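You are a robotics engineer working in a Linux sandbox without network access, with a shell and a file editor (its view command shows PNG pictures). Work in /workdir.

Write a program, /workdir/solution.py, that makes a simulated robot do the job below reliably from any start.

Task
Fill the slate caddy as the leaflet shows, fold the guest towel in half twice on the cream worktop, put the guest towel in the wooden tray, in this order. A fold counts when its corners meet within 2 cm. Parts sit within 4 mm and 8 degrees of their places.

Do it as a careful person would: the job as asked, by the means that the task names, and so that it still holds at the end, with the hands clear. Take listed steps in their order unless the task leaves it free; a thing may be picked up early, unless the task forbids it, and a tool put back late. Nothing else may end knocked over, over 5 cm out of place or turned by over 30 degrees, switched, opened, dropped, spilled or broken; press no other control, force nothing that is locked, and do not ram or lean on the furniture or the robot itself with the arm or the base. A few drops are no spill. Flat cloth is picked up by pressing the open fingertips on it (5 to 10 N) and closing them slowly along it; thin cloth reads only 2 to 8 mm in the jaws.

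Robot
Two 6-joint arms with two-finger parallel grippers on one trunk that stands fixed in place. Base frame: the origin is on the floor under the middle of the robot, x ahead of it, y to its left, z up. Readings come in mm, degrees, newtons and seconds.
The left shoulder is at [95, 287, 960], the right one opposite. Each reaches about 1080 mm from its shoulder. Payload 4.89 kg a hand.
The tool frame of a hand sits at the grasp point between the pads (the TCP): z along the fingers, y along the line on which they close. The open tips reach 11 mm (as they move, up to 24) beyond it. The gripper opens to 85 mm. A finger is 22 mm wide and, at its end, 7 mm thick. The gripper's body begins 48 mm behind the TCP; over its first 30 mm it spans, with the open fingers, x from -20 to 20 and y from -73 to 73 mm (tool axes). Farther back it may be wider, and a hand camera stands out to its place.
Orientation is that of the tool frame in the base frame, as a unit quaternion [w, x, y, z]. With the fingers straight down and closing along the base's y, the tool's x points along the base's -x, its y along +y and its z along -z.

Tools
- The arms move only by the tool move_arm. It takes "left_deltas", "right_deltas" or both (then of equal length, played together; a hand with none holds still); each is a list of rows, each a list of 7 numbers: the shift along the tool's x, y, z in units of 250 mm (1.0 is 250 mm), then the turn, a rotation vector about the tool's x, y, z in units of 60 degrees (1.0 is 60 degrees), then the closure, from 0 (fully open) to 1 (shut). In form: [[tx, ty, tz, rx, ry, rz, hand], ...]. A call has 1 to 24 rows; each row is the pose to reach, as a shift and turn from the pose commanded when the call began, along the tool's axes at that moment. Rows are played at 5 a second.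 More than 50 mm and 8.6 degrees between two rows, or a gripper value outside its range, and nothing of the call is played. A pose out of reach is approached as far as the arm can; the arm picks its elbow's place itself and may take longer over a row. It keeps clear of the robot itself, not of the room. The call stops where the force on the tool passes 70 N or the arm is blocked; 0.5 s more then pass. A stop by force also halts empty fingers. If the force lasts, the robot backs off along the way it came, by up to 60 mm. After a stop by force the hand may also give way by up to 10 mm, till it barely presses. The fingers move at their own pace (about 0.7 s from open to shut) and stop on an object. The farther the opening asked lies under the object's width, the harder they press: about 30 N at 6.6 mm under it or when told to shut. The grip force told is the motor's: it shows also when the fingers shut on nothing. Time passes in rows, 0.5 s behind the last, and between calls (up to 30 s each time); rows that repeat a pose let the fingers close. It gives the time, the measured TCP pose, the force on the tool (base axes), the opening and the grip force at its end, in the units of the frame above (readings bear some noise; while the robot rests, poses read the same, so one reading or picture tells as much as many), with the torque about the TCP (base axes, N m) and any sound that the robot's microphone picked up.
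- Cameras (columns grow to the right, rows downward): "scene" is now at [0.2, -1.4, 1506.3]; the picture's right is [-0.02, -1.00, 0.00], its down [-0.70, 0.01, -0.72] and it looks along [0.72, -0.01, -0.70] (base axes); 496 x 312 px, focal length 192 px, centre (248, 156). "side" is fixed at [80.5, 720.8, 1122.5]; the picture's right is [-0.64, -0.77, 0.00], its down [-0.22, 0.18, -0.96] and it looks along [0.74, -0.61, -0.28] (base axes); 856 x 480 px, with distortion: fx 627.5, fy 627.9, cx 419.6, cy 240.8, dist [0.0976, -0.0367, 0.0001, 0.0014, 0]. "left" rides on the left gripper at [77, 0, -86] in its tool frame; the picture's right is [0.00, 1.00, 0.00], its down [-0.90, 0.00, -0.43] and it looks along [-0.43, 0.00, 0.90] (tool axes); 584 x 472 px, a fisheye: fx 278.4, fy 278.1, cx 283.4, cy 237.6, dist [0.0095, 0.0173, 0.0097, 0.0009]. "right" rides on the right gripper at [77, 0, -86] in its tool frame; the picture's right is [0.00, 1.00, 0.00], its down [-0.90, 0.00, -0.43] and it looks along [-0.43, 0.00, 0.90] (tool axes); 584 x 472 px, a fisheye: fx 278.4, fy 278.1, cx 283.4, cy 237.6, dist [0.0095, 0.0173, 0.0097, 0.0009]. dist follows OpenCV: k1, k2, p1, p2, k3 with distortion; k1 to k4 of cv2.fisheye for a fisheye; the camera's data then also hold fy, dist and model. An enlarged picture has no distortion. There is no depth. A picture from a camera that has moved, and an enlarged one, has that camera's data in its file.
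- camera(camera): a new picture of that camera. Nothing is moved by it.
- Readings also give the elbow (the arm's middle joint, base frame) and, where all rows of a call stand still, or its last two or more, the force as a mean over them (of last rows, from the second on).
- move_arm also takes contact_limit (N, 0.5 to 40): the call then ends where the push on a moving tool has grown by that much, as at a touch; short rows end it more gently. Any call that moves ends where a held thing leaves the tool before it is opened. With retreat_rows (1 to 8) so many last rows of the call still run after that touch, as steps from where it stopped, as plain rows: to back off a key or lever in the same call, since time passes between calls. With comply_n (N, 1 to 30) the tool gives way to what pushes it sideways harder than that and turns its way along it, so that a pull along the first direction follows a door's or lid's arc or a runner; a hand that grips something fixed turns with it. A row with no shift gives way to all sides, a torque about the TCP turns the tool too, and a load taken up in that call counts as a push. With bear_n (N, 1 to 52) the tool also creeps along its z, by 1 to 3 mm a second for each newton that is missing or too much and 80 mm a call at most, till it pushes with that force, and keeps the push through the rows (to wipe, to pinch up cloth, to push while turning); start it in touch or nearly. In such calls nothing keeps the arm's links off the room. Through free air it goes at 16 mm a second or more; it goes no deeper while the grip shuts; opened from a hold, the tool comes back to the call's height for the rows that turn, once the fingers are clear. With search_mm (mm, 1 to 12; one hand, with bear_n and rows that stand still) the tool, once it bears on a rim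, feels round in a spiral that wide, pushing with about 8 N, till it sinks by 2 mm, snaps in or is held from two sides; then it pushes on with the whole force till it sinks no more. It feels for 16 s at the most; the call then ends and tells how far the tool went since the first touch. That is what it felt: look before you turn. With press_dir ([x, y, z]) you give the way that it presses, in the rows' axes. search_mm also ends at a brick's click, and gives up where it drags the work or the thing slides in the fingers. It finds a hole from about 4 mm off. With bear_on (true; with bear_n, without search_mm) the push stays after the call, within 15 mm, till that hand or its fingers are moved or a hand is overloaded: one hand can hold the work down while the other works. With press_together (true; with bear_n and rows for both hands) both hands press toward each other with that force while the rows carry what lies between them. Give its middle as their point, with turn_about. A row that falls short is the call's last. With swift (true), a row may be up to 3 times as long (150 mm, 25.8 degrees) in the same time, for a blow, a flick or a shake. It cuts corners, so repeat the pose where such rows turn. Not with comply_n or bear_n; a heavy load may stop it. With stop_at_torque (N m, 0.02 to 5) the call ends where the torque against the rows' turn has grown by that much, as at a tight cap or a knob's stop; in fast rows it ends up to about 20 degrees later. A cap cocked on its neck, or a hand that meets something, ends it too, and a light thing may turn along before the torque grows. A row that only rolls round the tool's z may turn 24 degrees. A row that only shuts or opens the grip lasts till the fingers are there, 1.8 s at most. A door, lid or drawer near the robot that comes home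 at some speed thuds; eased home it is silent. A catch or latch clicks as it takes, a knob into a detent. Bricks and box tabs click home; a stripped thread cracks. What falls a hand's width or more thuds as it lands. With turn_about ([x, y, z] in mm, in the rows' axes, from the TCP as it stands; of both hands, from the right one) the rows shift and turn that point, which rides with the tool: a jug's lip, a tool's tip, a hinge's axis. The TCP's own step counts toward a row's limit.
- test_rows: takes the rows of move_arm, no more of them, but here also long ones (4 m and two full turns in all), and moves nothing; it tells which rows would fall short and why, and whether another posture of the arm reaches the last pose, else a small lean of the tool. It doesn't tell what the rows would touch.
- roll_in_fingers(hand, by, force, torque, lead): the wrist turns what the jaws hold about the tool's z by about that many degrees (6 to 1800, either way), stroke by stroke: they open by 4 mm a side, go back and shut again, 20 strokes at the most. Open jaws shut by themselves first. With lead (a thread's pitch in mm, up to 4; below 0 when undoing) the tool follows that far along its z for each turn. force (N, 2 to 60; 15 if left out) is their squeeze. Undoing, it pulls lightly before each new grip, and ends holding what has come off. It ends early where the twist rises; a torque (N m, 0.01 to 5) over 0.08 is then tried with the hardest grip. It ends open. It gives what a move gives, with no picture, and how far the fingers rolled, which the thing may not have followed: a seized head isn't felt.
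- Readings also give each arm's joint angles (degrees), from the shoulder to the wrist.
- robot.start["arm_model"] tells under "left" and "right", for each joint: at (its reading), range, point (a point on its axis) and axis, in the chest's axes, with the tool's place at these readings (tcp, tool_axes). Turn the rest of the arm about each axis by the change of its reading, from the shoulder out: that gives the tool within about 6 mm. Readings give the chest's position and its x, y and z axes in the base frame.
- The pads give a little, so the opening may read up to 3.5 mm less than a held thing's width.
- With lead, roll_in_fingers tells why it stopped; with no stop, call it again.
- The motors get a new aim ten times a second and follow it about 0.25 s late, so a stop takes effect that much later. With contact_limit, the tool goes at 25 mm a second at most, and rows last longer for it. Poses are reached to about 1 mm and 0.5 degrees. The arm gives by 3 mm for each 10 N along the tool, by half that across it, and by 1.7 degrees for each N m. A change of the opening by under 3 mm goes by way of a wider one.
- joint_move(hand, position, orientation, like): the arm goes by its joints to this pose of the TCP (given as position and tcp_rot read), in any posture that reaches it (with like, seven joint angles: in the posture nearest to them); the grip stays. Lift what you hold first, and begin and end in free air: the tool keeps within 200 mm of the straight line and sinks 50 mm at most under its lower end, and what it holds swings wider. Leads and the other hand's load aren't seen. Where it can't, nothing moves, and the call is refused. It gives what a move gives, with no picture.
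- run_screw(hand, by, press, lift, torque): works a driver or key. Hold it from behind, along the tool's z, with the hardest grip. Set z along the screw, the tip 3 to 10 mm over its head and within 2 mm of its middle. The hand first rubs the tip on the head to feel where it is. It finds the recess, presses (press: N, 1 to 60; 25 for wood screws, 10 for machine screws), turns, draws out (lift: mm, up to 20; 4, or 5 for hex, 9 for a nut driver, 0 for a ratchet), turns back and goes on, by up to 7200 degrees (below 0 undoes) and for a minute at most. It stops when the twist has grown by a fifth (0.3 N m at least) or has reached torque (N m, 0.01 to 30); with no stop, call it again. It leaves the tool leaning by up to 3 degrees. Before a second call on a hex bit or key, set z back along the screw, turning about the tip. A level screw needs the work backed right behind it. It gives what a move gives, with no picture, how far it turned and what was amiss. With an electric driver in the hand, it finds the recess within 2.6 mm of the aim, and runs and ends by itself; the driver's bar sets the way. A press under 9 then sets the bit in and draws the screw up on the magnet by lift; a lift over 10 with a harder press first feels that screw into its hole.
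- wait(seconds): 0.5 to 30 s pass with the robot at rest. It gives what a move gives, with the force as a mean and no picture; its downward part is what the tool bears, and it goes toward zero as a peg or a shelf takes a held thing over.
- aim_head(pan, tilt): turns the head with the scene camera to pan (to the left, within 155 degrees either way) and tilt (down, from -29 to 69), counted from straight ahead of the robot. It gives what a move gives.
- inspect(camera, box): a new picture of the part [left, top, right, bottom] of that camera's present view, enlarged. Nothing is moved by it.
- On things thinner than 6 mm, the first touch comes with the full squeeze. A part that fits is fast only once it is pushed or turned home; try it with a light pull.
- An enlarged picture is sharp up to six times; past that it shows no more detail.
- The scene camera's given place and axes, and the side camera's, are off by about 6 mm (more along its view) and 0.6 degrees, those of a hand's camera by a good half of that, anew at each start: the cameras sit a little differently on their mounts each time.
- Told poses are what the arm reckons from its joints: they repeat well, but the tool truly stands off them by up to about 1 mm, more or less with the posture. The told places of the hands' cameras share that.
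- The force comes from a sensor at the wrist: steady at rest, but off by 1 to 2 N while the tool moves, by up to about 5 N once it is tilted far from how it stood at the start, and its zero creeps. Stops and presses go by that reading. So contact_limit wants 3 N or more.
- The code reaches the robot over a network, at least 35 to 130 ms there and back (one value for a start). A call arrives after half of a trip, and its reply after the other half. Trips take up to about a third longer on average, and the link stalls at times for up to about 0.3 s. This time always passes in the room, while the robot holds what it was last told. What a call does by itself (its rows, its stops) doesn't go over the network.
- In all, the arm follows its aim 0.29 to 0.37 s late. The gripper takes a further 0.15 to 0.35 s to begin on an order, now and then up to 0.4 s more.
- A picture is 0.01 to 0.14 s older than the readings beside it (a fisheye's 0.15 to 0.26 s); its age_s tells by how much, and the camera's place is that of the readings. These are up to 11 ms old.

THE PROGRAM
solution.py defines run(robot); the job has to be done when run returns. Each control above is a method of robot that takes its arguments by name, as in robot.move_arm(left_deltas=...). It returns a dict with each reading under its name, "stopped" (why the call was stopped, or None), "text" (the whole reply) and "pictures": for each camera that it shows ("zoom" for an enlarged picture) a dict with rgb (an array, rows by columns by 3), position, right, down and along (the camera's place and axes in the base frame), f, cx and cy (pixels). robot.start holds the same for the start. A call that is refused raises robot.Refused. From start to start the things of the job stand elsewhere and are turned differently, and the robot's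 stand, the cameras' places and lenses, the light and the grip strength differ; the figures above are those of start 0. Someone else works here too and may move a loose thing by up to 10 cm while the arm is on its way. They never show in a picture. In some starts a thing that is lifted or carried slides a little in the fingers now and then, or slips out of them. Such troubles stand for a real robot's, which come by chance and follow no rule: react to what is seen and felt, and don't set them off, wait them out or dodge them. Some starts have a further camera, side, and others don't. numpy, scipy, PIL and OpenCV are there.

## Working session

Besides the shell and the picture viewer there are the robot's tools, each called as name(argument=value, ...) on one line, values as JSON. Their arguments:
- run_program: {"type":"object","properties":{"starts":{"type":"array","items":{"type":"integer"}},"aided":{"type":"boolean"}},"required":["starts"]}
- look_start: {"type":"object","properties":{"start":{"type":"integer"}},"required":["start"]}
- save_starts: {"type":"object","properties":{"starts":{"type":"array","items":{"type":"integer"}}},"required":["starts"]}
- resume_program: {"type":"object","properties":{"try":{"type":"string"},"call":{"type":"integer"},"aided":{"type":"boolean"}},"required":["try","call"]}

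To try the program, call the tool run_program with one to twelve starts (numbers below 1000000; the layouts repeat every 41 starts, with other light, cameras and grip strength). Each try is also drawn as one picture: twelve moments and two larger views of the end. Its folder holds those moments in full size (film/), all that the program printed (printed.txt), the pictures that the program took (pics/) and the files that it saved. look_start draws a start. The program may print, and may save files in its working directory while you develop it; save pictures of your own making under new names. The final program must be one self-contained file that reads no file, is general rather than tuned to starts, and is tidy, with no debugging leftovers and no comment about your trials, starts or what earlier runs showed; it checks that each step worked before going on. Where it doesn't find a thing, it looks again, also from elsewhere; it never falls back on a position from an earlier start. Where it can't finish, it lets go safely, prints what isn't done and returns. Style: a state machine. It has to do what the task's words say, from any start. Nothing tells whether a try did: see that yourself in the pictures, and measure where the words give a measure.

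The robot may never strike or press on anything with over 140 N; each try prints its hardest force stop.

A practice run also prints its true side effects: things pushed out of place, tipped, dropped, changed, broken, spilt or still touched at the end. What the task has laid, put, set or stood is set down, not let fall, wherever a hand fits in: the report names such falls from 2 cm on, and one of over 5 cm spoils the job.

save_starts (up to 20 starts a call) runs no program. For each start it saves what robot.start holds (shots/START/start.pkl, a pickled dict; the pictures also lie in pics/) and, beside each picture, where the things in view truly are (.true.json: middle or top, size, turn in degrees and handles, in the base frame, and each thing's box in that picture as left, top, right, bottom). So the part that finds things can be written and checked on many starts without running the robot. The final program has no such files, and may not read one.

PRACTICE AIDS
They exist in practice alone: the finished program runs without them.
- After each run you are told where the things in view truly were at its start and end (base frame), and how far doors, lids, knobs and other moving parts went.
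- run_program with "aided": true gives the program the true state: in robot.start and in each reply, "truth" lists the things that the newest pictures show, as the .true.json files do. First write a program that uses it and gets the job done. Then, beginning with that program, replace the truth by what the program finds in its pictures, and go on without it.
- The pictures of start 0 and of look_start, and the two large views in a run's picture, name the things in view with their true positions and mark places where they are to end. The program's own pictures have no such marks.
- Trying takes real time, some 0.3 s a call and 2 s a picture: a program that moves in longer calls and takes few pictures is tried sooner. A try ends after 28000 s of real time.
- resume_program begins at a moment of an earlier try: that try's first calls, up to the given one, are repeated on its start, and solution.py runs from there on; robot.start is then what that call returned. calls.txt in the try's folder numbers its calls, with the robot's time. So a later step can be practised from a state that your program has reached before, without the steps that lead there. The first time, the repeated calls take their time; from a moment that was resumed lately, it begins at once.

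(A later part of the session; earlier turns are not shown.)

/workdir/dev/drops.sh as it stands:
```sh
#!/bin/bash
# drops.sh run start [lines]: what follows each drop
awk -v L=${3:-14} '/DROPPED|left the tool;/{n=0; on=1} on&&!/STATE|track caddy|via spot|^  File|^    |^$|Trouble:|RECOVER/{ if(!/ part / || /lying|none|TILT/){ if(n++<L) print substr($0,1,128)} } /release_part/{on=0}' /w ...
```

```bash
cd /workdir; cat dev/a_base.py dev/f_grip.py
```

```text
from collections import Counter
from copy import copy
from functools import cached_property
from itertools import islice, permutations, product

import cv2
import numpy as np
from scipy import ndimage
from scipy.optimize import least_squares
from scipy.spatial.distance import cdist
from scipy.spatial.transform import Rotation

HANDS = ("left", "right")
UP = np.array([0.0, 0.0, 1.0])


class Trouble(Exception):
    """A step did not work."""


def unit(v):
    v = np.asarray(v, float)
    return v / max(np.linalg.norm(v), 1e-9)


def dist(a, b):
    return float(np.linalg.norm(np.asarray(a, float) - np.asarray(b, float)))


def heading(degrees):
    return np.array([np.cos(np.radians(degrees)), np.sin(np.radians(degrees))])


def bearing(v):
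    return float(np.degrees(np.arctan2(v[1], v[0])))


def wrap(angle, period=360.0):
    return (angle + period / 2) % period - period / 2


def across(v):
    return np.array([-v[1], v[0]])


def at(xy, z):
    return np.array([xy[0], xy[1], z], float)


def turn(rotvec_degrees):
    return Rotation.from_rotvec(np.asarray(rotvec_degrees, float), degrees=True).as_matrix()


def spin(degrees):
    c, s = heading(degrees)
    return np.array([[c, -s, 0], [s, c, 0], [0, 0, 1.0]])


# ----------------------------------------------------------------------------
# Poses and kinematics
# ----------------------------------------------------------------------------

FINGERS_DOWN = np.diag([-1.0, 1.0, -1.0])
ARM_BASE = {"left": np.array([60.0, 420.0, 960.0]), "right": np.array([60.0, -420.0, 960.0])}
INWARD = {"left": -1.0, "right": 1.0}
UPPER_ARM, FOREARM, WRIST_SIDE, WRIST_OUT, WRIST_TO_TCP = 425.0, 392.1, 133.3, 99.7, 242.0
CAMERA_ON_HAND = np.array([77.0, 0.0, -86.0])
FULL_OPENING = 85.0


class Pose:
    """A place of the TCP with the fingers' direction and opening.

    The fingers point down and are turned by yaw (at 0 they close along y and the hand's
    camera looks ahead); then they lean toward the level vector lean by its length in degrees.
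    """

    def __init__(self, p, yaw=0.0, lean=(0.0, 0.0), gap=FULL_OPENING):
        self.p = np.array(p, float)
        self.yaw = float(yaw)
        self.lean = np.array(lean, float)
        self.gap = float(gap)

    @classmethod
    def from_matrix(cls, p, matrix, gap=FULL_OPENING):
        z = matrix[:, 2]
        lean = unit(z[:2]) * np.degrees(np.arccos(np.clip(-z[2], -1, 1)))
        level = turn([lean[1], -lean[0], 0]).T @ matrix
        return cls(p, bearing(-level[:, 0]), lean, gap)

    @property
    def R(self):
        return turn([self.lean[1], -self.lean[0], 0]) @ spin(self.yaw) @ FINGERS_DOWN

    @property
    def slant(self):
        return float(np.linalg.norm(self.lean))

    def but(self, **changes):
        values = dict(p=self.p, yaw=self.yaw, lean=self.lean, gap=self.gap)
        values.update(changes)
        return Pose(**values)

    def moved(self, shift):
        return self.but(p=self.p + shift)

    def backed(self, length):
        return self.moved(-length * self.R[:, 2])

    def lifted(self, z):
        return self.but(p=at(self.p, z))

    def toward(self, other, t):
        return Pose(self.p + (other.p - self.p) * t, self.yaw + (other.yaw - self.yaw) * t,
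                    self.lean + (other.lean - self.lean) * t, self.gap + (other.gap - self.gap) * t)


def outward(hand, p):
    """The direction, in degrees, in which the arm lies when its hand is over p."""
    d = np.asarray(p)[:2] - ARM_BASE[hand][:2]
    side = np.arcsin(min(1.0, WRIST_SIDE / np.linalg.norm(d)))
    return bearing(d) - INWARD[hand] * np.degrees(side)


def unwound(hand, p, yaw, period=360.0):
    """The equivalent yaw that twists the wrist least."""
    middle = outward(hand, p)
    return middle + wrap(yaw - middle, period)


def posture(hand, pose, spare=8.0):
    """The arm's joints in the base frame (elbow and three at the wrist), or None out of reach."""
    R, base = pose.R, ARM_BASE[hand]
    z = R[:, 2]
    wrist3 = pose.p - WRIST_TO_TCP * z
    if dist(wrist3[:2], base[:2]) < 2 * WRIST_SIDE:
        return None
    u = at(heading(outward(hand, wrist3)), 0)
    n = at(across(u), 0)
    if abs(z @ n) > 0.94:
        return None
    axis = unit(np.cross(z, n))
    wrist2 = wrist3 - WRIST_OUT * axis
    wrist1 = wrist2 - INWARD[hand] * WRIST_SIDE * n
    r, h = (wrist1 - base) @ u, wrist1[2] - base[2]
    span = np.hypot(r, h)
    if not 200 < span < UPPER_ARM + FOREARM - spare:
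        return None
    roll = np.degrees(np.arctan2(np.cross(axis, -R[:, 0]) @ z, -axis @ R[:, 0]))
    if abs(roll) > 168 or abs(pose.yaw - outward(hand, wrist3) + roll) > 90:
        return None
    rise = np.arctan2(h, r) + np.arccos((span ** 2 + UPPER_ARM ** 2 - FOREARM ** 2) / (2 * span * UPPER_ARM))
    elbow = base + UPPER_ARM * (np.cos(rise) * u + np.sin(rise) * UP)
    forearm = np.degrees(np.arctan2((wrist1 - elbow) @ u, (wrist1 - elbow)[2])) % 360
    if forearm + np.degrees(np.arctan2(axis[2], axis @ u)) > 269:
        return None
    return elbow, wrist1, wrist2, wrist3


def reachable(hand, *poses, spare=8.0):
    return all(posture(hand, pose, spare) is not None for pose in poses)


def within_reach(hand, pose, spare=10.0):
    """The pose, leant as little as it takes to reach it: outward, unless its fingers lie level, or else downward."""
    ways = [heading(outward(hand, pose.p))] * (pose.slant < 62) + [-unit(pose.lean)]
    for way in ways:
        for tilt in range(0, 62, 2):
            leant = pose.but(lean=pose.lean + way * tilt)
            if reachable(hand, leant, spare=spare):
                return leant
    raise Trouble(f"the {hand} hand does not reach {pose.p.round()}")


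def limbs(hand, pose):
    """Balls (middles and radii) that cover the hand, the wrist and the forearm."""
    joints = posture(hand, pose, spare=0.0)
    if joints is None:
        return None
    elbow, wrist1, wrist2, wrist3 = joints
    x, y, z = pose.R.T
    half = pose.gap / 2 + 6
    rods = [(pose.p + 12 * z + side * half * y, pose.p - 45 * z + side * half * y, 13) for side in (-1, 1)]
    rods += [(pose.p - 70 * z - 52 * y, pose.p - 70 * z + 52 * y, 22),
             (pose.p - 105 * z, wrist3 - 20 * z, 45),
             (pose.p - 115 * z, pose.p + pose.R @ CAMERA_ON_HAND, 22),
             (wrist3, wrist2 + 20 * unit(wrist2 - wrist3), 48),
             (wrist2, wrist1 + 20 * unit(wrist1 - wrist2), 48),
             (wrist1, elbow, 48)]
    middles = np.concatenate([np.linspace(a, b, 10) for a, b, _ in rods])
    return middles, np.repeat([radius for _, _, radius in rods], 10)


def clearance(left, right):
    """The room between the two arms at these poses; negative if they meet or do not reach."""
    a, b = limbs("left", left), limbs("right", right)
    if a is None or b is None:
        return -100.0
    return float((np.linalg.norm(a[0][:, None] - b[0][None], axis=2) - a[1][:, None] - b[1][None]).min())


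def tip_length(gap):
    """How far the fingertips stand out beyond the TCP at this opening."""
    return float(np.interp(gap, [0, 20, 35, 51, 68, 85], [24.3, 23.9, 22.8, 20.5, 16.7, 11.0]))


# ----------------------------------------------------------------------------
# Moving
# ----------------------------------------------------------------------------

class Arms:
    """Turns poses in the base frame into the robot's rows and keeps its latest readings."""

    def __init__(self, robot):
        self.robot = robot
        self.readings = robot.start
        self.aim = {}
        for hand in HANDS:
            squeezing = self.readings[hand + "_finger_force"] > 3
            self.aim[hand] = self.measured(hand).but(gap=0 if squeezing else min(self.width(hand), FULL_OPENING))

    def measured(self, hand):
        w, x, y, z = self.readings[hand + "_tcp_rot"]
        pose = Pose.from_matrix(self.readings[hand + "_position"], Rotation.from_quat([x, y, z, w]).as_matrix())
        return pose.but(yaw=unwound(hand, pose.p, pose.yaw), gap=self.width(hand))

    def width(self, hand):
        return self.readings[hand + "_grip_width"]

    def force(self, hand):
        return np.array(self.readings[hand + "_force"])

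    def wait(self, seconds):
        self.readings = self.robot.wait(seconds=seconds)

    def is_off(self, hand):
        pose, aim = self.measured(hand), self.aim[hand]
        return dist(pose.p, aim.p) > 25 or Rotation.from_matrix(pose.R.T @ aim.R).magnitude() > 0.12

    def resync(self, hand):
        """Takes the measured pose as the one from which the next rows count."""
        pose, old = self.measured(hand), self.aim[hand]
        self.aim[hand] = pose.but(yaw=old.yaw + wrap(pose.yaw - old.yaw), gap=old.gap)

    def play(self, rows, **options):
        """Plays lists of poses, one pose a row. Returns why it was stopped, or None."""
        count = max(len(poses) for poses in rows.values())
        rows = {hand: poses + poses[-1:] * (count - len(poses)) for hand, poses in rows.items()}
        for first in range(0, count, 24):
            deltas = {}
            for hand, poses in rows.items():
                origin, back = self.aim[hand].p, self.aim[hand].R.T
                deltas[hand + "_deltas"] = [
                    [*(back @ (pose.p - origin) / 250).tolist(),
                     *(Rotation.from_matrix(back @ pose.R).as_rotvec(degrees=True) / 60).tolist(),
                     float(np.clip(1 - pose.gap / FULL_OPENING, 0, 1))] for pose in poses[first:first + 24]]
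            self.readings = self.robot.move_arm(**deltas, **options)
            stopped = self.readings["stopped"]
            yielding = "bear_n" in options
            short = False
            for hand, poses in rows.items():
                self.aim[hand] = poses[first:first + 24][-1]
                short |= self.is_off(hand) and not (stopped or yielding)
                self.resync(hand)
            if short:
                note('SHORT',self.readings['text'][:330]) #dev
                raise Trouble("an arm fell short of its pose")
            if stopped:
                return stopped
        return None

    def move(self, goals, step=46.0, rows=1, hold=0, **options):
        """Moves hands together along straight legs; goals holds a pose or a list of poses for each hand."""
        legs = {hand: [self.aim[hand]] + (way if isinstance(way, list) else [way]) for hand, way in goals.items()}
        count = max(len(way) for way in legs.values())
        legs = {hand: way + way[-1:] * (count - len(way)) for hand, way in legs.items()}
        played = {hand: [] for hand in legs}
        for k in range(1, count):
            n = rows
            for way in legs.values():
                a, b = way[k - 1], way[k]
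                angle = np.hypot(b.yaw - a.yaw, dist(a.lean, b.lean))
                n = max(n, int(np.ceil(dist(a.p, b.p) / step)), int(np.ceil(angle / 7.5)))
            for hand, way in legs.items():
                played[hand] += [way[k - 1].toward(way[k], j / n) for j in range(1, n + 1)]
        return self.play({hand: poses + poses[-1:] * hold for hand, poses in played.items()}, **options)


# ----------------------------------------------------------------------------
# Choosing how to hold a part
# ----------------------------------------------------------------------------

HOVER = 85.0
TRAVEL_Z = 925.0
DRAG = 30.0


def hand_points(pose):
    """Points on the outside of the fingers, the gripper's body and its camera."""
    half, tip = pose.gap / 2, tip_length(pose.gap)
    points = [(a * wide, side * (half + b * thick), tip - back)
              for back, wide, thick in ((0, 11, 7), (13, 11, 8), (26, 11, 10), (37, 11, 17), (45, 14, 25), (54, 14, 32))
              for a in (-1, 0, 1) for b in (0, 0.5, 1) for side in (-1, 1)]
    points += [(x, y * wide, z) for x in (-18, 18) for y in np.linspace(-1, 1, 7)
               for z, wide in ((-48, half + 33), (-65, half / 2 + 50), (-88, 67))]
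    points += [(*(42 * heading(angle)), z) for angle in range(0, 360, 30) for z in (-90, -130, -170)]
    points += [CAMERA_ON_HAND + (x, y, z) for x in (-20, 0, 20) for y in (-20, 0, 20) for z in (-20, 8)]
    return np.array(points) @ pose.R.T + pose.p


def room_for(hand, pose, things):
    """The least distance from the hand and the wrist to these things."""
    points, (middles, radii) = hand_points(pose), limbs(hand, pose)
    points, radii = np.vstack([points, middles[-30:]]), np.r_[np.zeros(len(points)), radii[-30:] + 12]
    return min((thing.room(points) - radii).min() for thing in things)


class Grip:
    """How a part lies in the hand: its foot p and its axes R in the tool's frame.

    The TCP is so high up the part and so far aside of its axis; flat means that the pads lie on its wide faces.
    """

    def __init__(self, part, height, aside, pitch, flat):
        self.R = (spin(90 * flat) @ turn([0, pitch, 0]) @ FINGERS_DOWN).T
        self.p = -self.R @ spin(90 * flat) @ (np.sign(pitch) * aside, 0, height)
        self.width, self.centred = part.size[0 if flat else 1], part.R[2, 2] > 0.9999 and not flat

    def hand_pose(self, hand, p, R):
        """The pose at which the hand holds the part with its foot at p and with the axes R."""
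        tool = R @ self.R.T
        pose = Pose.from_matrix(p - tool @ self.p, tool, min(self.width + 17, FULL_OPENING))
        return pose.but(yaw=unwound(hand, pose.p, pose.yaw))

    def carry(self, part, pose):
        part.p, part.R = pose.p + pose.R @ self.p, pose.R @ self.R


def like_places(part, p, R):
    """The places (foot and axes) at which the part looks as it does at this one."""
    if not isinstance(part, Bottle):
        return [(p, R), (p, R @ spin(180))]
    twists = range(0, 360, 15) if R[2, 2] > 0.99 else bearing(R[2]) + np.array([0, 180])
    return [(p, R @ spin(twist)) for twist in twists]


def best_place(hand, grip, places, things, margin=2.0):
    """Of these places for the part, the one at which the hand is most at ease: (cost, place)."""
    best = (np.inf, None)
    for place in places:
        pose = grip.hand_pose(hand, *place)
        cost = pose.slant / 8 + (abs(pose.yaw - outward(hand, pose.p)) / 100) ** 2
        way = [pose.moved(UP * rise) for rise in (0, 15, 35, HOVER)]
        if (cost < best[0] and abs(pose.R[2, 1]) < 0.6 and pose.slant < 66 and reachable(hand, *way)
                and hand_points(pose)[:, 2].min() > TABLE_Z + 4):
            room = min(room_for(hand, step, things) for step in way[:3])
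            cost += max(0.0, 9 - room) ** 2 / 8
            if room > margin and cost < best[0]:
                best = (cost, place)
    return best


def grips(part):
    """The grips to try, each after the least that it costs."""
    sides = (False,) if isinstance(part, Bottle) else (False, True)
    if part.standing:
        heights = {min(part.size[2] - 8, 56.0): 0.0, min(part.size[2] - 16, 48.0): 0.5}
        return [(abs(pitch) / 8, extra, Grip(part, height, 0.0, pitch, flat))
                for pitch in sorted(range(-65, 66, 5), key=abs) for height, extra in heights.items() for flat in sides]
    aside = 30.5 - part.half_thickness
    return [(0.0, abs(off) / 12, Grip(part, part.size[2] / 2 + 9 * heading(pitch)[0] + off, aside, pitch, flat))
            for pitch in range(-145, 146, 10) for off in (0, 9, -9) for flat in sides if abs(pitch) > 20]


def plan_grip(hand, part, goals, things, margin, centred):
    """The best grip that takes the part to one of the goals, with the hand's pose to take it; or None."""
    best, lowest = None, np.inf
    for least, extra, grip in grips(part):
        if least + extra < lowest and (grip.centred or not centred):
            here, place = best_place(hand, grip, like_places(part, part.p, part.R), things, margin)
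            there = best_place(hand, grip, goals, things)[0] if here + extra < lowest else np.inf
            if here + there + extra < lowest:
                best, lowest = (grip, grip.hand_pose(hand, *place)), here + there + extra
    return best


def plan_drag(hand, part, things, room_at):
    """The hand's pose on top of a part that cannot be gripped, and the shift that draws the part into the open."""
    hull = part.world(np.mgrid[-0.5:0.51:1, -0.5:0.51:1, 0:1.1:0.25].reshape(3, -1).T * part.size)
    ways = sorted((at(heading(angle), 0) for angle in range(0, 360, 15)),
                  key=lambda way: -sum(room_at(hull + step * way).min() for step in (8, 24, 48)))
    spot = part.world(UP * min(part.size[2] / 2, 33.0))
    top = spot + UP * (part.half_thickness + tip_length(20))
    yaws = [unwound(hand, top, bearing(part.R[:, 2]) + 90 + off + flip) for off in (0, 25, -25, 50, -50) for flip in (0, 180)]
    for way, yaw in product(ways[:6], [yaw for yaw in yaws if abs(yaw - outward(hand, top)) < 140]):
        pose = within_reach(hand, Pose(top - 7 * way, yaw, gap=20), spare=20.0)
        steps = [pose, pose.moved(DRAG * way), pose.moved(UP * HOVER)]
        if reachable(hand, *steps, spare=0.0) and min(room_for(hand, step, things) for step in steps) > 2:
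            return pose, DRAG * way
    return None, None
```

```bash
cd /workdir; cat dev/g_caddy.py; cat dev/i_job.py
```

```text
# ----------------------------------------------------------------------------
# States: surveying the worktop and filling the caddy
# ----------------------------------------------------------------------------

PARK = {"left": Pose([300, 740, 1060], 50), "right": Pose([330, -660, 1060], -30)}
READY = {"left": Pose([540, 300, 1060]), "right": Pose([540, -300, 1060])}
FILLER = "left"


class Scene:
    """What is known of the things, and the means to learn more and to move."""

    def __init__(self, robot):
        self.robot, self.arms = robot, Arms(robot)
        self.eyes = Eyes(robot, self.arms)
        self.caddy, self.tray, self.leaflet, self.worktop = Caddy(), Tray(), Leaflet(), Worktop()
        self.parts = [Thing("dental kit", (18, 30, 85), 0.5), Thing("soap", (24, 46, 60), 1.5),
                      *map(Bottle, ("shower gel", "lotion", "conditioner", "shampoo"))]
        self.seated = []
        self.cloth = np.zeros((1, 3))
        self.surveyed, self.folds, self.stowed = False, 0, False

    def things(self, *but):
        """The rigid things whose places are known."""
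        return [thing for thing in (self.caddy, self.tray, self.leaflet, *self.parts)
                if thing.p is not None and thing not in but]

    def seat(self, part):
        """Where the part's foot belongs."""
        return self.caddy.world(self.caddy.seat(self.parts.index(part)))

    def settle_seated(self):
        self.caddy.fill({self.parts.index(part): part for part in self.seated})
        for part in self.seated:
            part.p, part.R = self.seat(part), self.caddy.R

    def track_caddy(self, views):
        """Seeks the caddy in views that show most of it."""
        trust = track(views, self.caddy, self.things(*self.seated))
        self.settle_seated()
        note('track caddy',trust,S.err(self.caddy)) #dev
        return trust > SURE

    def follow_caddy(self, view):
        """Measures the caddy in a close view. Returns whether it is still about where it was."""
        before = self.caddy.p, self.caddy.R
        trust = follow([view], self.caddy, self.things(*self.seated), least=0.1)
        note(' caddy',trust,'moved',dist(before[0],self.caddy.p),S.err(self.caddy)) #dev
        there = trust > (0.65 if dist(before[0], self.caddy.p) < 1.5 else 0.88)
        if not there:
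            self.caddy.p, self.caddy.R = before
        self.settle_seated()
        return there

    def travel(self, goals, z=TRAVEL_Z, **options):
        """Moves hands to their goals over the tops of the things, and lets them come to rest."""
        ways = {}
        for hand, goal in goals.items():
            now = self.arms.aim[hand]
            ways[hand] = [within_reach(hand, pose.lifted(max(pose.p[2], z))) for pose in (now, goal)] + [goal]
        stopped = self.arms.move(ways, hold=2, **options)
        if stopped:
            raise Trouble(stopped)

    def park(self, *hands):
        """Takes the hands out of the head's view; one that slants first backs off and rights itself."""
        for hand in hands or HANDS:
            now = self.arms.aim[hand]
            if now.slant > 45:
                way = [within_reach(hand, now.backed(45).lifted(max(z, now.backed(45).p[2]))) for z in (0, 880)]
                self.arms.move({hand: way + [READY[hand].but(gap=now.gap)]}, step=30)
        self.travel({hand: PARK[hand].but(gap=self.arms.aim[hand].gap) for hand in hands or HANDS}, z=1000)


class Survey(Scene):
    def overlook(self):
        """Looks over the whole worktop with the head and finds the caddy and the tray again. Returns the view."""
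        self.park()
        view = self.eyes.worktop()
        S.keep('stock',view) #dev
        track([view], self.tray, self.things())
        if not self.track_caddy([view]):
            self.look_around(self.caddy)
            self.settle_seated()
            self.park()
        return view

    def survey(self):
        """Finds the caddy and the tray with the head."""
        self.park()
        self.eyes.aim_head(pan=0, tilt=42)
        view = self.eyes.worktop()
        self.eyes.area = worktop_area(view)
        for thing in (self.caddy, self.tray):
            trust = find([view], thing, self.things())
            note('coarse',thing.name,trust,S.err(thing)) #dev
            if trust < 0.35:
                thing.p = None
                self.look_around(thing)
        return self.calibrate_hands

    def look_around(self, thing):
        """Seeks a thing with the hands' cameras, from one place after another."""
        for hand, x, y, yaw in (("left", 760, 480, 0), ("left", 760, 220, 0), ("right", 760, -60, 0),
                                ("right", 760, -360, 0), ("left", 800, 330, 70), ("left", 800, 400, -70)):
            self.park(*(other for other in HANDS if other != hand))
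            self.travel({hand: within_reach(hand, Pose([x, y, 1000], yaw))})
            before = thing.p, thing.R
            view = self.eyes.hand(hand)
            trust = find([view], thing, self.things())
            note('look_around',thing.name,trust,S.err(thing)); S.keep('around '+thing.name,view) #dev
            if trust > SURE:
                return
            thing.p, thing.R = before
        thing.p, thing.upset = None, not thing.large
        raise Trouble(f"the {thing.name} is nowhere to be seen")

    def calibrate_hands(self):
        """Learns how each hand's camera sits from several views of the caddy or the tray."""
        targets = {"left": self.caddy, "right": self.tray}
        views = {hand: [] for hand in HANDS}
        for dx, dy, z, yaw in ((-10, 0, 1000, 0), (-20, -30, 910, -80), (-10, 0, 930, 0), (-20, 30, 910, 80)):
            self.travel({hand: within_reach(hand, Pose(at(thing.middle[:2] + (dx, dy), z), yaw))
                         for hand, thing in targets.items()}, z=z)
            for hand, thing in targets.items():
                views[hand].append(self.eyes.hand(hand))
                if len(views[hand]) == 1:
                    find(views[hand], thing, self.things())
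        for hand, thing in targets.items():
            camera, slide = self.eyes.cameras[hand], slider(thing)

            def place(x):
                slide(x[:3])
                camera.error = x[3:]

            _, matches = fit([(view, thing) for view in views[hand]], place, [4, 4, 1] + [4] * 3 + [0.4] * 3,
                          (12, 7, 4, 2, 1.5, 1.5))
            note('cal',hand,camera.error,[m.support() for m in matches],S.err(thing)) #dev
            if min(match.support() for match in matches) < LIKELY:
                camera.error = np.zeros(6)
                return self.survey
        self.measure_front(views["left"][:1] + views["right"])
        return self.calibrate_head

    def measure_front(self, views):
        """Finds the worktop's front edge, which shows against the floor from above."""
        def support(x):
            self.worktop.put_front(x)
            return sum(Match(view, self.worktop, 1.5).support() for view in views)

        rough = max(np.arange(-25.0, 60.0, 1.5) + self.eyes.area[0, 0], key=support)
        fit([(view, self.worktop) for view in views], lambda x: self.worktop.put_front(rough + x[0]), [3.0], (2, 1.5))
        self.eyes.area = np.array([[self.worktop.front, self.eyes.area[0, 1]], self.eyes.area[1]])
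        note('front',self.worktop.front) #dev

    def calibrate_head(self):
        """Learns how the head's camera sits from what the hands have measured."""
        self.park()
        view, camera = self.eyes.worktop(), self.eyes.cameras["scene"]
        known = (self.caddy, self.tray)
        places = [(thing.p, thing.R) for thing in known]
        for thing in known:
            find([view], thing, [], thing.R[:, 0])
        seen = view.project(np.vstack([thing.world(thing.inside()) for thing in known]))
        for thing, place in zip(known, places):
            thing.p, thing.R = place
        points, spread = np.vstack([thing.world(thing.inside()) for thing in known]), np.repeat([7.0, 0.6], 3)

        def misfit(x):
            camera.error = x
            return np.r_[(view.project(points) - seen).ravel() / 4, x / spread]

        rough = least_squares(misfit, np.zeros(6)).x
        _, matches = fit([(view, thing) for thing in (*known, self.worktop)],
                      lambda x: setattr(camera, "error", rough + x), spread, (6, 4, 2, 1.5, 1.5))
        note('cal head',camera.error,[m.support() for m in matches]) #dev
        if min(match.support() for match in matches[:2]) < LIKELY:
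            camera.error = np.zeros(6)
            return self.survey
        self.read_leaflet(view)
        self.note_parts(view)
        self.surveyed = True
        return self.choose_part

    def read_leaflet(self, view):
        """Puts the bottles in the order that the leaflet's strip shows, counted from the slots."""
        if find([view], self.leaflet, self.things()) < 0.4:
            self.look_around(self.leaflet)
        close = self.eyes.zoom(self.leaflet.world(self.leaflet.on_sheet(-60, 80)), 420)
        trust = track([close], self.leaflet, self.things())
        around = 7.5 * heading(np.arange(0, 360, 20))
        rings = [self.leaflet.world(self.leaflet.on_sheet(y + around[0], 50.5 + around[1])) for y in Leaflet.RINGS]
        tints = [unit(close.sample(close.project(points), close.tints)[:, :2].mean(axis=0)) for points in rings]
        self.parts[2:] = max(permutations(self.parts[2:]), key=lambda order: sum(
            unit(TINTS[part.name]) @ tint for part, tint in zip(order, tints)))
        note('leaflet',trust,S.err(self.leaflet),[p.name for p in self.parts[2:]],[unit(TINTS[p.name])@t for p,t in zip(self.parts[2:],tints)]) #dev

    def note_parts(self, view):
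        """Updates the places of the cloth and of the parts that are not in the caddy; the pale soap comes last."""
        for pixels in patches(view.coloured("towel") & view.work_area)[:1]:
            self.cloth = view.on_level(pixels[::20], TABLE_Z + 15)
        for part in sorted(self.parts, key=lambda part: part.name == "soap"):
            if part not in self.seated:
                trust = track([view], part, self.things())
                note(' part',part.name,trust,S.err(part)) #dev
                if trust < LIKELY:
                    part.p = None


class Filling(Survey):
    RIM = 20.0
    grip = axes = drag = obstacle = None
    margin = 2.0

    @property
    def part(self):
        """The part whose turn it is, unless another one has to be moved out of its way."""
        return self.obstacle or next((part for part in self.parts if part not in self.seated), None)

    def take_stock(self):
        self.note_parts(self.overlook())
        return self.choose_part

    def choose_part(self):
        if self.part is None:
            return self.check_caddy
        if self.part.p is None:
            self.look_around(self.part)
        return self.inspect_part if self.part.upset else self.pick_part

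    def inspect_part(self):
        """Measures a part that may have fallen onto something from two sides."""
        part, views = self.part, []
        for yaw in (-50, 50):
            above = at(part.middle, 905)
            self.travel({FILLER: within_reach(FILLER, Pose(above, outward(FILLER, above) + yaw))}, z=905)
            views.append(self.eyes.hand(FILLER))
            S.keep('inspect '+part.name,views[-1]) #dev
        trust = find(views, part, self.things())
        note('inspect',trust,S.err(part),'tilt',np.degrees(np.arccos(part.R[2,2])),'z',part.middle[2]) #dev
        if trust < LIKELY:
            self.look_around(part)
            return self.inspect_part
        for view in views:
            part.find_top(view)
        return self.pick_part

    def room_at(self, points):
        """How far these points are from the other things, the cloth, the worktop's edges and the end of the reach."""
        (front, _), (_, left) = self.eyes.area
        return np.min([thing.room(points) - 0.3 * min(thing.size[2], 85) for thing in self.things(self.part)]
                      + [cdist(points, self.cloth).min(axis=1) - 20, points[:, 0] - front, left - points[:, 1],
                         900 - np.linalg.norm((points - ARM_BASE[FILLER])[:, :2], axis=1)], axis=0)

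    def free_spots(self):
        """A few spots on the bare worktop, in easy reach and far from the things."""
        spots = np.mgrid[self.eyes.area[0, 0]:860:15, 0:self.eyes.area[1, 1]:15, TABLE_Z:TABLE_Z + 1].reshape(3, -1).T
        room, chosen = self.room_at(spots), []
        for k in np.argsort(0.05 * np.abs(spots[:, 0] - 740) - np.minimum(room, 85)):
            if len(chosen) < 3 and room[k] > 30 and all(dist(spots[k], spot) > 90 for spot in chosen):
                chosen.append(spots[k])
        return chosen

    def seat_places(self):
        return [] if self.obstacle else like_places(self.part, self.seat(self.part), self.caddy.R)

    def spare_places(self):
        """Yields the places where the part can stand till it is taken anew, then those where it can lie."""
        part, spots = self.part, self.free_spots()
        for stances, yaws in ((part.stances()[:1], range(0, 180, 30)), (part.stances()[1:], (130, 160, 200, 230))):
            turns = [(spot, spin(outward(FILLER, spot) + yaw) @ stance @ spin(twist))
                     for spot in spots for yaw in yaws for stance in stances for twist in (0, 180)]
            yield [(part.foot_at_rest(spot, R), R) for spot, R in turns]

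    def plan(self):
        """Chooses a grip that takes the part to its seat or to a spare place, else a drag. Returns the hand's pose."""
        part, others = self.part, self.things(self.part)
        plan = plan_grip(FILLER, part, self.seat_places(), others, self.margin, centred=True)
        for goals in () if plan else self.spare_places():
            plan = plan or plan_grip(FILLER, part, goals, others, self.margin, centred=False)
            note('via spot',bool(plan)) #dev
        self.grip, pose = plan or (None, None)
        if self.grip is None:
            pose, self.drag = plan_drag(FILLER, part, others, self.room_at)
        if pose is None:
            loose = [other for other in others if other in self.parts and other not in self.seated]
            self.obstacle = None if self.obstacle else min(loose, key=lambda other: other.room(part.middle), default=None)
            raise Trouble(f"there is no way to take the {part.name}")
        note('plan',part.name,'grip' if self.grip else 'drag','lean',pose.lean,'yaw',pose.yaw) #dev
        return pose

    def keep_plan(self, pose):
        """The hand's pose near this one with the chosen grip where the part is now; None if it has no room there."""
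        part = self.part
        places = [place for place in like_places(part, part.p, part.R)
                  if np.abs(self.grip.hand_pose(FILLER, *place).R - pose.R).max() < 0.3]
        _, place = best_place(FILLER, self.grip, places, self.things(part), self.margin - 1)
        return place and self.grip.hand_pose(FILLER, *place)

    def hover(self):
        """Brings the hand over the part till a picture from there shows it in place. Returns the pose to grip it."""
        part, pose = self.part, self.plan()
        for _ in range(4):
            self.travel({FILLER: pose.moved(UP * HOVER)})
            view, planned = self.eyes.hand(FILLER), pose
            trust = track([view], part, self.things())
            note('hover',trust,S.err(part)); S.keep('hover '+part.name,view,trust<0.85 or not part.standing) #dev
            if trust < LIKELY:
                break
            part.find_top(view)
            pose = (self.grip and self.keep_plan(planned)) or self.plan()
            if dist(pose.p, planned.p) < 10 and abs(pose.yaw - planned.yaw) < 35:
                return pose
        part.p = None
        return None

    def pick_part(self):
        arms, pose = self.arms, self.hover()
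        if pose is None:
            return self.take_stock
        if self.grip is None:
            return self.drag_part(pose)
        arms.move({FILLER: [pose.moved(UP * 70), pose.moved(UP * (58 if self.part.standing else 40))]})
        if arms.move({FILLER: pose}, contact_limit=4):
            note('pick touched',arms.aim[FILLER].p-pose.p,S.err(self.part)) #dev
            arms.move({FILLER: pose.moved(UP * HOVER)})
            self.margin, self.part.upset = min(self.margin + 3, 8), True
            return self.take_stock
        self.margin = 2.0
        arms.move({FILLER: pose.but(gap=0)})
        note('closed',arms.width(FILLER),arms.force(FILLER),'off',arms.aim[FILLER].p-pose.p,S.err(self.part)) #dev
        if not self.holding():
            arms.move({FILLER: pose})
            arms.move({FILLER: pose.moved(UP * HOVER)})
            return self.recover_part
        stopped = arms.move({FILLER: [pose.but(gap=0).moved(UP * rise) for rise in (8, HOVER)]}, step=30, hold=1)
        return self.carry_part if self.holding() and not stopped else self.recover_part

    def drag_part(self, pose):
        """Presses the fingertips on the part and draws it a little way; a bottle rolls half as far."""
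        arms, part = self.arms, self.part
        arms.move({FILLER: [pose.moved(UP * 70), pose.moved(UP * 25)]})
        if arms.move({FILLER: pose.moved(UP * -8)}, contact_limit=3):
            now = arms.aim[FILLER]
            arms.move({FILLER: now.moved(self.drag)}, rows=5, hold=2, bear_n=4, press_dir=(now.R.T @ -UP).tolist())
            part.p = part.p + self.drag * (0.5 if isinstance(part, Bottle) else 1.0)
        S.snap(); note('dragged',self.drag,S.err(part)) #dev
        arms.move({FILLER: [arms.aim[FILLER].moved(UP * rise) for rise in (10, 60)]}, step=20)
        return self.pick_part

    def holding(self):
        return -5 < self.arms.width(FILLER) - self.grip.width < 2.5

    def carried_to(self, p, R):
        return self.grip.hand_pose(FILLER, p, R).but(gap=0)

    def over_seat(self, height):
        return self.carried_to(self.seat(self.part) + UP * height, self.caddy.R @ self.axes)

    def height_over_seat(self):
        self.grip.carry(self.part, self.arms.measured(FILLER))
        return self.part.p[2] - self.seat(self.part)[2]

    def carry_part(self):
        """Takes the held part over its seat, if the grip allows it to go in."""
        _, place = best_place(FILLER, self.grip, self.seat_places(), self.things(self.part))
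        if place is None or not self.grip.centred:
            return self.set_part_down
        self.axes = self.caddy.R.T @ place[1]
        self.travel({FILLER: within_reach(FILLER, self.over_seat(100))})
        return self.insert_part

    def check_grip(self, view, may_slide=True):
        """Measures how the part lies between the fingers, where it may have slid and turned."""
        part, grip, pose = self.part, self.grip, self.arms.measured(FILLER)
        p, R = grip.p, grip.R
        ways = np.array([np.cross([0, 1, 0], R[:, 2]), [0, 1, 0], R[:, 2]])

        def place(x):
            swing = turn([0, x[3], 0])
            grip.p, grip.R = swing @ (p + x[:3] @ ways), swing @ R
            grip.carry(part, pose)

        def attempt(slide, spread):
            start = np.array([0, 0, slide, 0])
            x, (match,) = refit([(view, part)], lambda x: place(start + x), spread, self.things())
            return match.snugness() + 2 * match.support(), match.support(), start + x

        best = attempt(0.0, (2.0, 0.3, 0.8 if may_slide else 0.001, 0.001))
        slides, spread = ((0.0, -3.0, -8.0, -15.0), 4.0) if may_slide else ((0.0,), 0.001)
        moved = max((attempt(slide, (3.0, 0.5, spread, 6.0)) for slide in slides), key=lambda found: found[0])
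        if (moved[2][2] < -2.0 or abs(moved[2][3]) > 4) and moved[0] > best[0] + 0.1:
            best = moved if abs(moved[2][3]) > 3 else attempt(moved[2][2], (2.0, 0.3, 1.5, 0.001))
        place(best[2])
        note(' in hand',best[2],best[1],best[0],'err',S.err(part)) #dev
        return best[1] > 0.5

    def line_up(self, may_slide=True):
        """Measures the caddy and the held part. Returns the state that deals with what is amiss, or None."""
        if not self.holding():
            return self.recover_part
        self.grip.carry(self.part, self.arms.measured(FILLER))
        view = self.eyes.hand(FILLER)
        S.keep('insert '+self.part.name,view,True) #dev
        if not self.check_grip(view, may_slide):
            return self.set_part_down
        return None if self.follow_caddy(view) else self.seek_caddy

    def seek_caddy(self):
        """Takes the held part out of the head's view and finds the caddy again."""
        (front, _), (_, left) = self.eyes.area
        now = self.arms.aim[FILLER]
        aside = Pose([front + 90, min(left - 70, 620), TRAVEL_Z], 0, (0, 0), now.gap)
        self.travel({FILLER: aside})
        self.grip.carry(self.part, self.arms.measured(FILLER))
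        view = self.eyes.worktop()
        S.keep('seek caddy',view) #dev
        if not self.holding():
            return self.recover_part
        return self.carry_part if self.track_caddy([view]) else self.set_part_down

    def insert_part(self):
        """Lines the part up by eye and lowers it; from the rim it lines it up anew, and at last it feels its way."""
        arms = self.arms
        for height in (self.RIM + 14, self.RIM + 3):
            remedy = self.line_up()
            if remedy:
                return remedy
            arms.move({FILLER: self.over_seat(height)}, step=25, hold=2)
        for attempt in range(3):
            arms.move({FILLER: self.over_seat(-7)}, contact_limit=5)
            if attempt and self.height_over_seat() > 7:
                press = (arms.aim[FILLER].R.T @ -UP).tolist()
                arms.move({FILLER: arms.aim[FILLER]}, rows=3, bear_n=8, search_mm=4, press_dir=press)
            height = self.height_over_seat()
            note('down',self.part.p-self.seat(self.part),arms.force(FILLER),S.err(self.part)) #dev
            if height < 7 or not self.holding():
                return self.release_part
            on_rim = abs(height - self.RIM) < 6
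            if on_rim:
                self.grip.p = self.grip.p + self.grip.R[:, 2] * (self.RIM - 0.3 - height)
            remedy = self.line_up(may_slide=not on_rim)
            arms.move({FILLER: arms.aim[FILLER].moved(UP * (self.RIM + 3 - min(height, self.RIM)))})
            if remedy:
                return remedy
            arms.move({FILLER: self.over_seat(self.RIM + 3)}, hold=2)
        return self.set_part_down

    def let_go(self):
        pose = self.arms.aim[FILLER].but(gap=min(self.grip.width + 14, FULL_OPENING))
        self.arms.move({FILLER: pose})
        self.arms.move({FILLER: pose.moved(UP * 45)}, step=30)
        self.arms.move({FILLER: within_reach(FILLER, pose.moved(UP * HOVER))}, hold=2)

    def is_seated(self, view, part):
        """Whether the view shows the part upright in its seat."""
        seat, R = self.seat(part), self.caddy.R

        def place(x):
            part.p, part.R = seat + x[:3], turn([x[3], x[4], 0]) @ R

        x, matches = refit([(view, part)], place, (0.5, 0.5, 3.0, 1.0, 1.0), self.things())
        note(' seated?',part.name,x,matches[0].support(),matches[0].share_in_view,likeness(view,part,self.things()),S.err(part)) #dev
        return (matches[0].support() > LIKELY and likeness(view, part, self.things()) > 0.25
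                and np.linalg.norm(x[:3]) < 4.5 and np.hypot(*x[3:]) < 6)

    def confirm(self, part):
        """Looks at a seated part from close above, and strikes it off if it does not sit right."""
        view = self.eyes.hand(FILLER)
        S.keep('seated '+part.name,view,False) #dev
        self.follow_caddy(view)
        if not self.is_seated(view, part):
            self.seated.remove(part)
            part.upset = True
        self.settle_seated()
        return part in self.seated

    def release_part(self):
        part = self.part
        self.let_go()
        self.seated.append(part)
        self.settle_seated()
        return self.choose_part if self.confirm(part) else self.take_stock

    def set_part_down(self):
        """Stands the part on a free spot or, failing that, lays it there, to take it anew."""
        part = self.part
        choices = (best_place(FILLER, self.grip, places, self.things(part))[1] for places in self.spare_places())
        p, R = next((place for place in choices if place), (None, None))
        if p is None:
            raise Trouble(f"there is no way to put the {part.name} down")
        self.travel({FILLER: self.carried_to(p + UP * 60, R)})
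        if not self.holding():
            return self.recover_part
        view = self.eyes.hand(FILLER)
        S.keep('set down',view) #dev
        self.check_grip(view)
        self.arms.move({FILLER: self.carried_to(p + UP * 35, R)})
        self.arms.move({FILLER: self.carried_to(p - UP * 10, R)}, contact_limit=4)
        self.grip.carry(part, self.arms.measured(FILLER)); S.snap(); note('set down',part.p-p,S.err(part)) #dev
        part.p, part.R, part.upset, self.obstacle = p, R, False, None
        self.let_go()
        return self.take_stock

    def recover_part(self):
        """Goes on after a mishap: with the part if it is still held, else by looking for it."""
        self.arms.wait(1.0)
        now = self.arms.aim[FILLER]
        note('RECOVER',self.arms.width(FILLER),self.part and S.err(self.part)) #dev
        self.arms.move({FILLER: within_reach(FILLER, now.lifted(max(now.p[2], 880)))}, step=25)
        if self.grip and self.holding() and now.gap == 0:
            return self.carry_part
        self.part.upset = True
        return self.take_stock

    def check_caddy(self):
        """Checks each part with the head and, where that leaves a doubt, with the hand's camera."""
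        view = self.overlook()
        for part in self.parts:
            good = self.is_seated(view, part)
            self.settle_seated()
            if not good:
                above = at(self.seat(part), 885)
                self.travel({FILLER: within_reach(FILLER, Pose(above, outward(FILLER, above)))})
                if not self.confirm(part):
                    return self.take_stock
        return None if self.stowed else self.examine_towel


# ----------------------------------------------------------------------------
# The state machine
# ----------------------------------------------------------------------------

MOST_VISITS = {"survey": 4, "take_stock": 15, "examine_towel": 45, "pick_towel": 12, "seek_flap": 20, "lay_towel": 9,
               "check_fold": 24, "carry_towel": 8, "check_caddy": 6, "recover": 12}


class Job(Folding):
    """Each state is a method that does one step, checks it and returns the next state."""

    def run(self):
        state, visits = self.survey, Counter()
        state = S.first(self, state) #dev
        while state:
            name = state.__name__
            if S.enter(self, name): return #dev
            visits[name] += 1
            if visits[name] > MOST_VISITS.get(name, 30):
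                self.give_up()
                return
            try:
                state = state()
            except Exception as trouble:
                note('EXC',traceback.format_exc()[-500:]) #dev
                print(f"{name}: {trouble}")
                state = self.recover

    def recover(self):
        for hand in HANDS:
            self.arms.resync(hand)
        if not self.surveyed:
            return self.survey
        return self.recover_part if self.part else self.put_towel_down

    def give_up(self):
        """Puts down what is held, takes the hands away and tells what is not done."""
        try:
            if self.part and self.grip and self.arms.aim[FILLER].gap == 0 and self.holding():
                self.set_part_down()
            elif self.surveyed and self.put_towel_down() == self.drop_towel:
                self.drop_towel()
            self.park()
        except Exception as trouble:
            print(f"The hands could not be cleared: {trouble}")
        undone = [f"the {part.name} is not in the caddy" for part in self.parts if part not in self.seated]
        undone += ["the towel is not folded twice"] * (self.folds < 2) + ["the towel is not in the tray"] * (not self.stowed)
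        print("Not done: " + ("; ".join(undone) or "the last check of the caddy") + ".")


def run(robot):
    Job(robot).run()
```

```bash
cd /workdir; for s in 0 17 36; do echo == $s; dev/drops.sh 042 $s 30 | tail -45; done
```

```text
== 0
[144 267s] set down [0.21 -0.14 0.45] e[0.06 0.83 -0.55]
[152 278s] plan shower gel grip lean [0.00 0.00] yaw -12.4
[154 284s] hover 0.92 e[-1.05 -0.12 0.00]
[157 290s] closed 27.5 [-0.30 0.10 0.20] off [-0.15 0.02 0.90] e[-1.05 -0.12 -1.00]
[160 295s]  in hand [0.50 0.08 0.10 0.00] 0.97 2.57 err e[-0.66 0.27 0.10]
[160 295s]  caddy 1.00 moved 2.03 e[-0.86 -0.19 0.00] y0.3
[162 297s]  in hand [0.01 0.02 0.29 0.00] 0.96 2.58 err e[-0.95 0.08 -0.01]
[162 297s]  caddy 1.00 moved 0.04 e[-0.90 -0.18 0.00] y0.3
[164 301s] down [-0.20 -0.10 0.69] [-0.30 -0.70 0.70] e[-1.28 -0.32 0.69]
[194 345s] DROPPED conditioner 4 4 [734.0 366.0 765.0] tilt 114 in caddy [-66.5 67.0 25.0]
[200 352s]  part conditioner 0.79 e[-6.64 -2.96 6.97] TILT114 lying
[204 372s] inspect 0.85 e[-2.37 0.01 0.38] TILT114 lying tilt 115.6 z 765.9
[204 372s] plan conditioner grip lean [11.4 -59.5] yaw 100.8
[206 403s] hover 0.88 e[0.10 1.94 0.38] TILT114 lying
[209 408s] closed 27.5 [-0.50 -0.90 -1.40] off [-0.36 -0.59 0.40] e[0.10 1.94 0.38] TILT114 lying
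[212 413s]   STOP stopped in row 1 (left hand): the held thing left the tool; the commanded pose is now the measured one
[217 421s]  part conditioner 0.76 e[1095.0 -236.3 772.1] TILT90 lying
[222 440s] inspect 0.49 e[1100.6 -233.5 777.3] TILT90 lying tilt 26.7 z 791.8
[225 476s] look_around conditioner 0.67 e[1096.6 -218.7 773.9] TILT90 lying
[228 484s] look_around conditioner 0.59 e[1101.0 -227.9 774.0] TILT90 lying
[231 500s] look_around conditioner 0.20 e[1123.5 -434.8 774.1] TILT90
[234 512s] look_around conditioner 0.75 e[1096.5 -231.1 759.2] TILT90 lying
[237 522s] look_around conditioner 0.59 e[1104.6 -229.8 775.7] TILT90 lying
[240 538s] look_around conditioner 0.38 e[1099.0 -217.6 772.5] TILT90 lying
[240 538s] EXC Traceback (most recent call last):
[246 549s]  part conditioner 0.77 e[1092.5 -236.8 773.9] TILT90 lying
[251 566s] inspect 0.35 e[1104.6 -235.0 772.0] TILT90 lying tilt 28.7 z 786.5
[254 601s] look_around conditioner 0.70 e[1094.6 -217.6 774.9] TILT90 lying
[257 610s] look_around conditioner 0.61 e[1102.2 -230.5 774.0] TILT90 lying
[260 628s] look_around conditioner 0.20 e[1127.3 -431.8 770.8] TILT90
[263 640s] look_around conditioner 0.53 e[1094.5 -223.5 764.2] TILT90 lying
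[266 651s] look_around conditioner 0.57 e[1104.3 -229.7 775.2] TILT90 lying
[269 667s] look_around conditioner 0.56 e[1097.0 -218.1 773.4] TILT90 lying
[269 667s] EXC Traceback (most recent call last):
[275 678s]  part conditioner 0.78 e[1092.0 -237.1 774.3] TILT90 lying
[280 695s] inspect 0.45 e[1101.9 -232.5 775.9] TILT90 lying tilt 26.5 z 790.4
[283 731s] look_around conditioner 0.66 e[1095.0 -217.4 775.1] TILT90 lying
[286 739s] look_around conditioner 0.66 e[1097.9 -234.4 773.8] TILT90 lying
[289 757s] look_around conditioner 0.00 e[1101.9 -232.5 775.9] TILT90 lying
[292 765s] look_around conditioner 0.76 e[1095.9 -229.8 758.8] TILT90 lying
[295 776s] look_around conditioner 0.62 e[1102.5 -235.5 773.9] TILT90 lying
[298 792s] look_around conditioner 0.58 e[1097.0 -218.3 773.5] TILT90 lying
[298 792s] EXC Traceback (most recent call last):
[304 804s]  part conditioner 0.80 e[1094.4 -236.8 772.5] TILT90 lying
[309 820s] inspect 0.34 e[1104.2 -234.9 773.1] TILT90 lying tilt 27.3 z 787.6
== 17
[287 561s] closed 28.0 [-0.50 -0.50 0.80] off [0.22 -0.62 0.10] e[-1.62 0.22 0.00]
[290 565s]  in hand [0.63 -0.10 0.16 0.00] 0.90 2.39 err e[-0.72 0.01 -0.34] TILT1
[290 565s]  caddy 1.00 moved 0.16 e[-0.17 -0.15 0.00] y0.2
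[292 568s]  in hand [0.09 0.01 0.04 0.00] 0.81 2.25 err e[-0.93 0.70 0.20] TILT1
[292 568s]  caddy 1.00 moved 0.05 e[-0.13 -0.18 0.00] y0.2
[294 571s] down [0.59 0.50 0.10] [-0.40 -0.50 1.40] e[-0.35 0.46 -0.90]
[308 592s] DROPPED conditioner 4 4 [172.0 367.0 54.0] tilt 133 in caddy [-581.9 183.1 -686.0]
[314 599s]  part conditioner 0.73 e[1009.2 -104.7 772.4] TILT90 lying
[318 616s] inspect 0.77 e[1019.8 -105.6 771.2] TILT90 lying tilt 27.5 z 785.7
[318 616s] EXC k (most recent call last):
[325 655s]  part conditioner 0.73 e[1009.1 -104.7 772.3] TILT90 lying
[329 672s] inspect 0.99 e[-0.20 0.38 0.00] tilt 0.00 z 780.5
[329 672s] plan shampoo grip lean [0.00 0.00] yaw 15.0
[331 678s] hover 0.99 e[-0.38 0.26 0.00]
[334 684s] closed 27.5 [0.10 -1.10 0.50] off [-0.52 0.64 0.80] e[-0.38 -0.74 -1.00]
[336 688s]   STOP stopped in row 10 (left hand): the held thing left the tool; the commanded pose is now the measured one
[336 688s] EXC Traceback (most recent call last):
[342 695s]  part conditioner 0.74 e[1009.4 -104.9 772.3] TILT90 lying
[342 695s]  part shampoo 0.85 e[-0.48 1.20 -0.80] TILT90 lying
[346 723s] inspect 0.86 e[-0.71 0.14 -0.80] TILT90 lying tilt 90.0 z 753.7
[346 723s] plan shampoo grip lean [42.7 14.1] yaw 18.2
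[348 737s] hover 0.96 e[-0.98 0.09 -0.80] TILT90 lying
[351 742s] closed 27.5 [-0.30 1.40 0.80] off [-0.20 -0.21 -0.40] e[-0.98 0.09 -0.80] TILT90 lying
[354 748s]  in hand [1.15 0.11 0.12 0.00] 1.00 2.43 err e[0.95 0.56 0.79] TILT1
[357 752s] set down [0.34 0.02 0.69] e[0.65 0.88 -0.31]
[364 760s]  part conditioner 0.73 e[1009.4 -104.9 772.3] TILT90 lying
[368 779s] inspect 0.78 e[1019.7 -106.5 772.6] TILT90 lying tilt 26.1 z 787.1
[368 779s] EXC k (most recent call last):
[375 818s]  part conditioner 0.74 e[1006.4 -104.4 773.9] TILT90 lying
[379 835s] inspect 1.00 e[-0.47 0.42 0.00] tilt 0.00 z 780.5
[379 835s] plan shampoo grip lean [0.00 0.00] yaw 15.0
[381 840s] hover 1.00 e[-0.58 0.20 0.00]
[384 846s] closed 27.5 [-0.30 -0.50 0.50] off [0.48 -0.50 -0.40] e[-0.58 1.20 -1.00]
[387 850s]  in hand [0.00 -0.08 0.29 0.00] 0.90 2.36 err e[-0.34 -0.14 -0.81]
[390 853s] set down [0.32 -0.46 -0.11] e[0.51 -0.33 -1.11]
[397 862s]  part conditioner 0.76 e[1006.5 -104.5 773.9] TILT90 lying
[401 880s] inspect 0.55 e[1050.7 -247.5 772.9] TILT90 lying tilt 26.7 z 787.4
[404 915s] look_around conditioner 0.00 e[1050.7 -247.5 772.9] TILT90 lying
[407 922s] look_around conditioner 0.69 e[1039.7 -248.4 774.1] TILT90 lying
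[410 940s] look_around conditioner 0.51 e[1015.8 -126.0 775.4] TILT90 lying
[413 956s] look_around conditioner 0.12 e[1076.7 -273.7 759.7] TILT90 lying
[416 967s] look_around conditioner 0.35 e[1025.5 -99.6 774.6] TILT90 lying
[419 985s] look_around conditioner 0.00 e[1050.7 -247.5 772.9] TILT90 lying
[419 985s] EXC Traceback (most recent call last):
[419 985s] end 1147.7
== 36
[51 82s] DROPPED dental kit 10 10 [52.0 380.0 9.00] tilt 90 in caddy [715.9 -161.3 -731.0]
[57 90s]  part dental kit 0.38 e[616.7 293.6 773.5] y46.1 TILT90
[60 103s] look_around dental kit 0.30 e[987.4 -325.1 799.5] y57.0 TILT90
[63 110s] look_around dental kit 0.11 e[1003.6 -332.3 766.4] y64.7 TILT90 lying
[66 126s] look_around dental kit 0.57 e[978.5 -332.8 783.3] y-71.9 TILT90
[69 135s] look_around dental kit 0.09 e[1010.6 -316.9 765.6] y-56.0 TILT90 lying
[72 146s] look_around dental kit 0.00 none
[75 157s] look_around dental kit 0.34 e[984.4 -310.1 799.5] y-18.5 TILT90
[75 157s] EXC Traceback (most recent call last):
[81 170s]  part dental kit 0.38 none
[84 183s] look_around dental kit 0.11 e[994.6 -329.9 778.3] y49.5 TILT90
[87 191s] look_around dental kit 0.14 e[978.7 -313.9 780.9] y72.2 TILT90
[90 210s] look_around dental kit 0.56 e[966.4 -339.8 797.9] y-71.8 TILT90
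[93 218s] look_around dental kit 0.20 e[995.8 -332.7 767.7] y-38.4 TILT90 lying
[96 229s] look_around dental kit 0.00 none
[99 240s] look_around dental kit 0.41 e[984.7 -298.9 778.8] y-10.8 TILT90
[99 240s] EXC Traceback (most recent call last):
[105 253s]  part dental kit 0.38 none
[108 264s] look_around dental kit 0.00 none
[111 271s] look_around dental kit 0.13 e[1002.9 -333.3 766.8] y64.7 TILT90 lying
[114 287s] look_around dental kit 0.59 e[978.4 -332.5 783.4] y-71.6 TILT90
[117 296s] look_around dental kit 0.15 e[1005.6 -320.1 767.1] y-49.4 TILT90 lying
[120 307s] look_around dental kit 0.00 none
[123 318s] look_around dental kit 0.42 e[984.1 -311.6 802.7] y-10.7 TILT90
[123 318s] EXC Traceback (most recent call last):
[129 332s]  part dental kit 0.40 none
[132 343s] look_around dental kit 0.07 e[1009.8 -338.2 765.7] y65.0 TILT90 lying
[135 350s] look_around dental kit 0.38 e[953.5 -305.5 799.5] y64.2 TILT90
[138 370s] look_around dental kit 0.58 e[966.9 -344.7 793.7] y-83.8 TILT90
[141 378s] look_around dental kit 0.10 e[1009.9 -316.7 766.1] y-56.3 TILT90 lying
```

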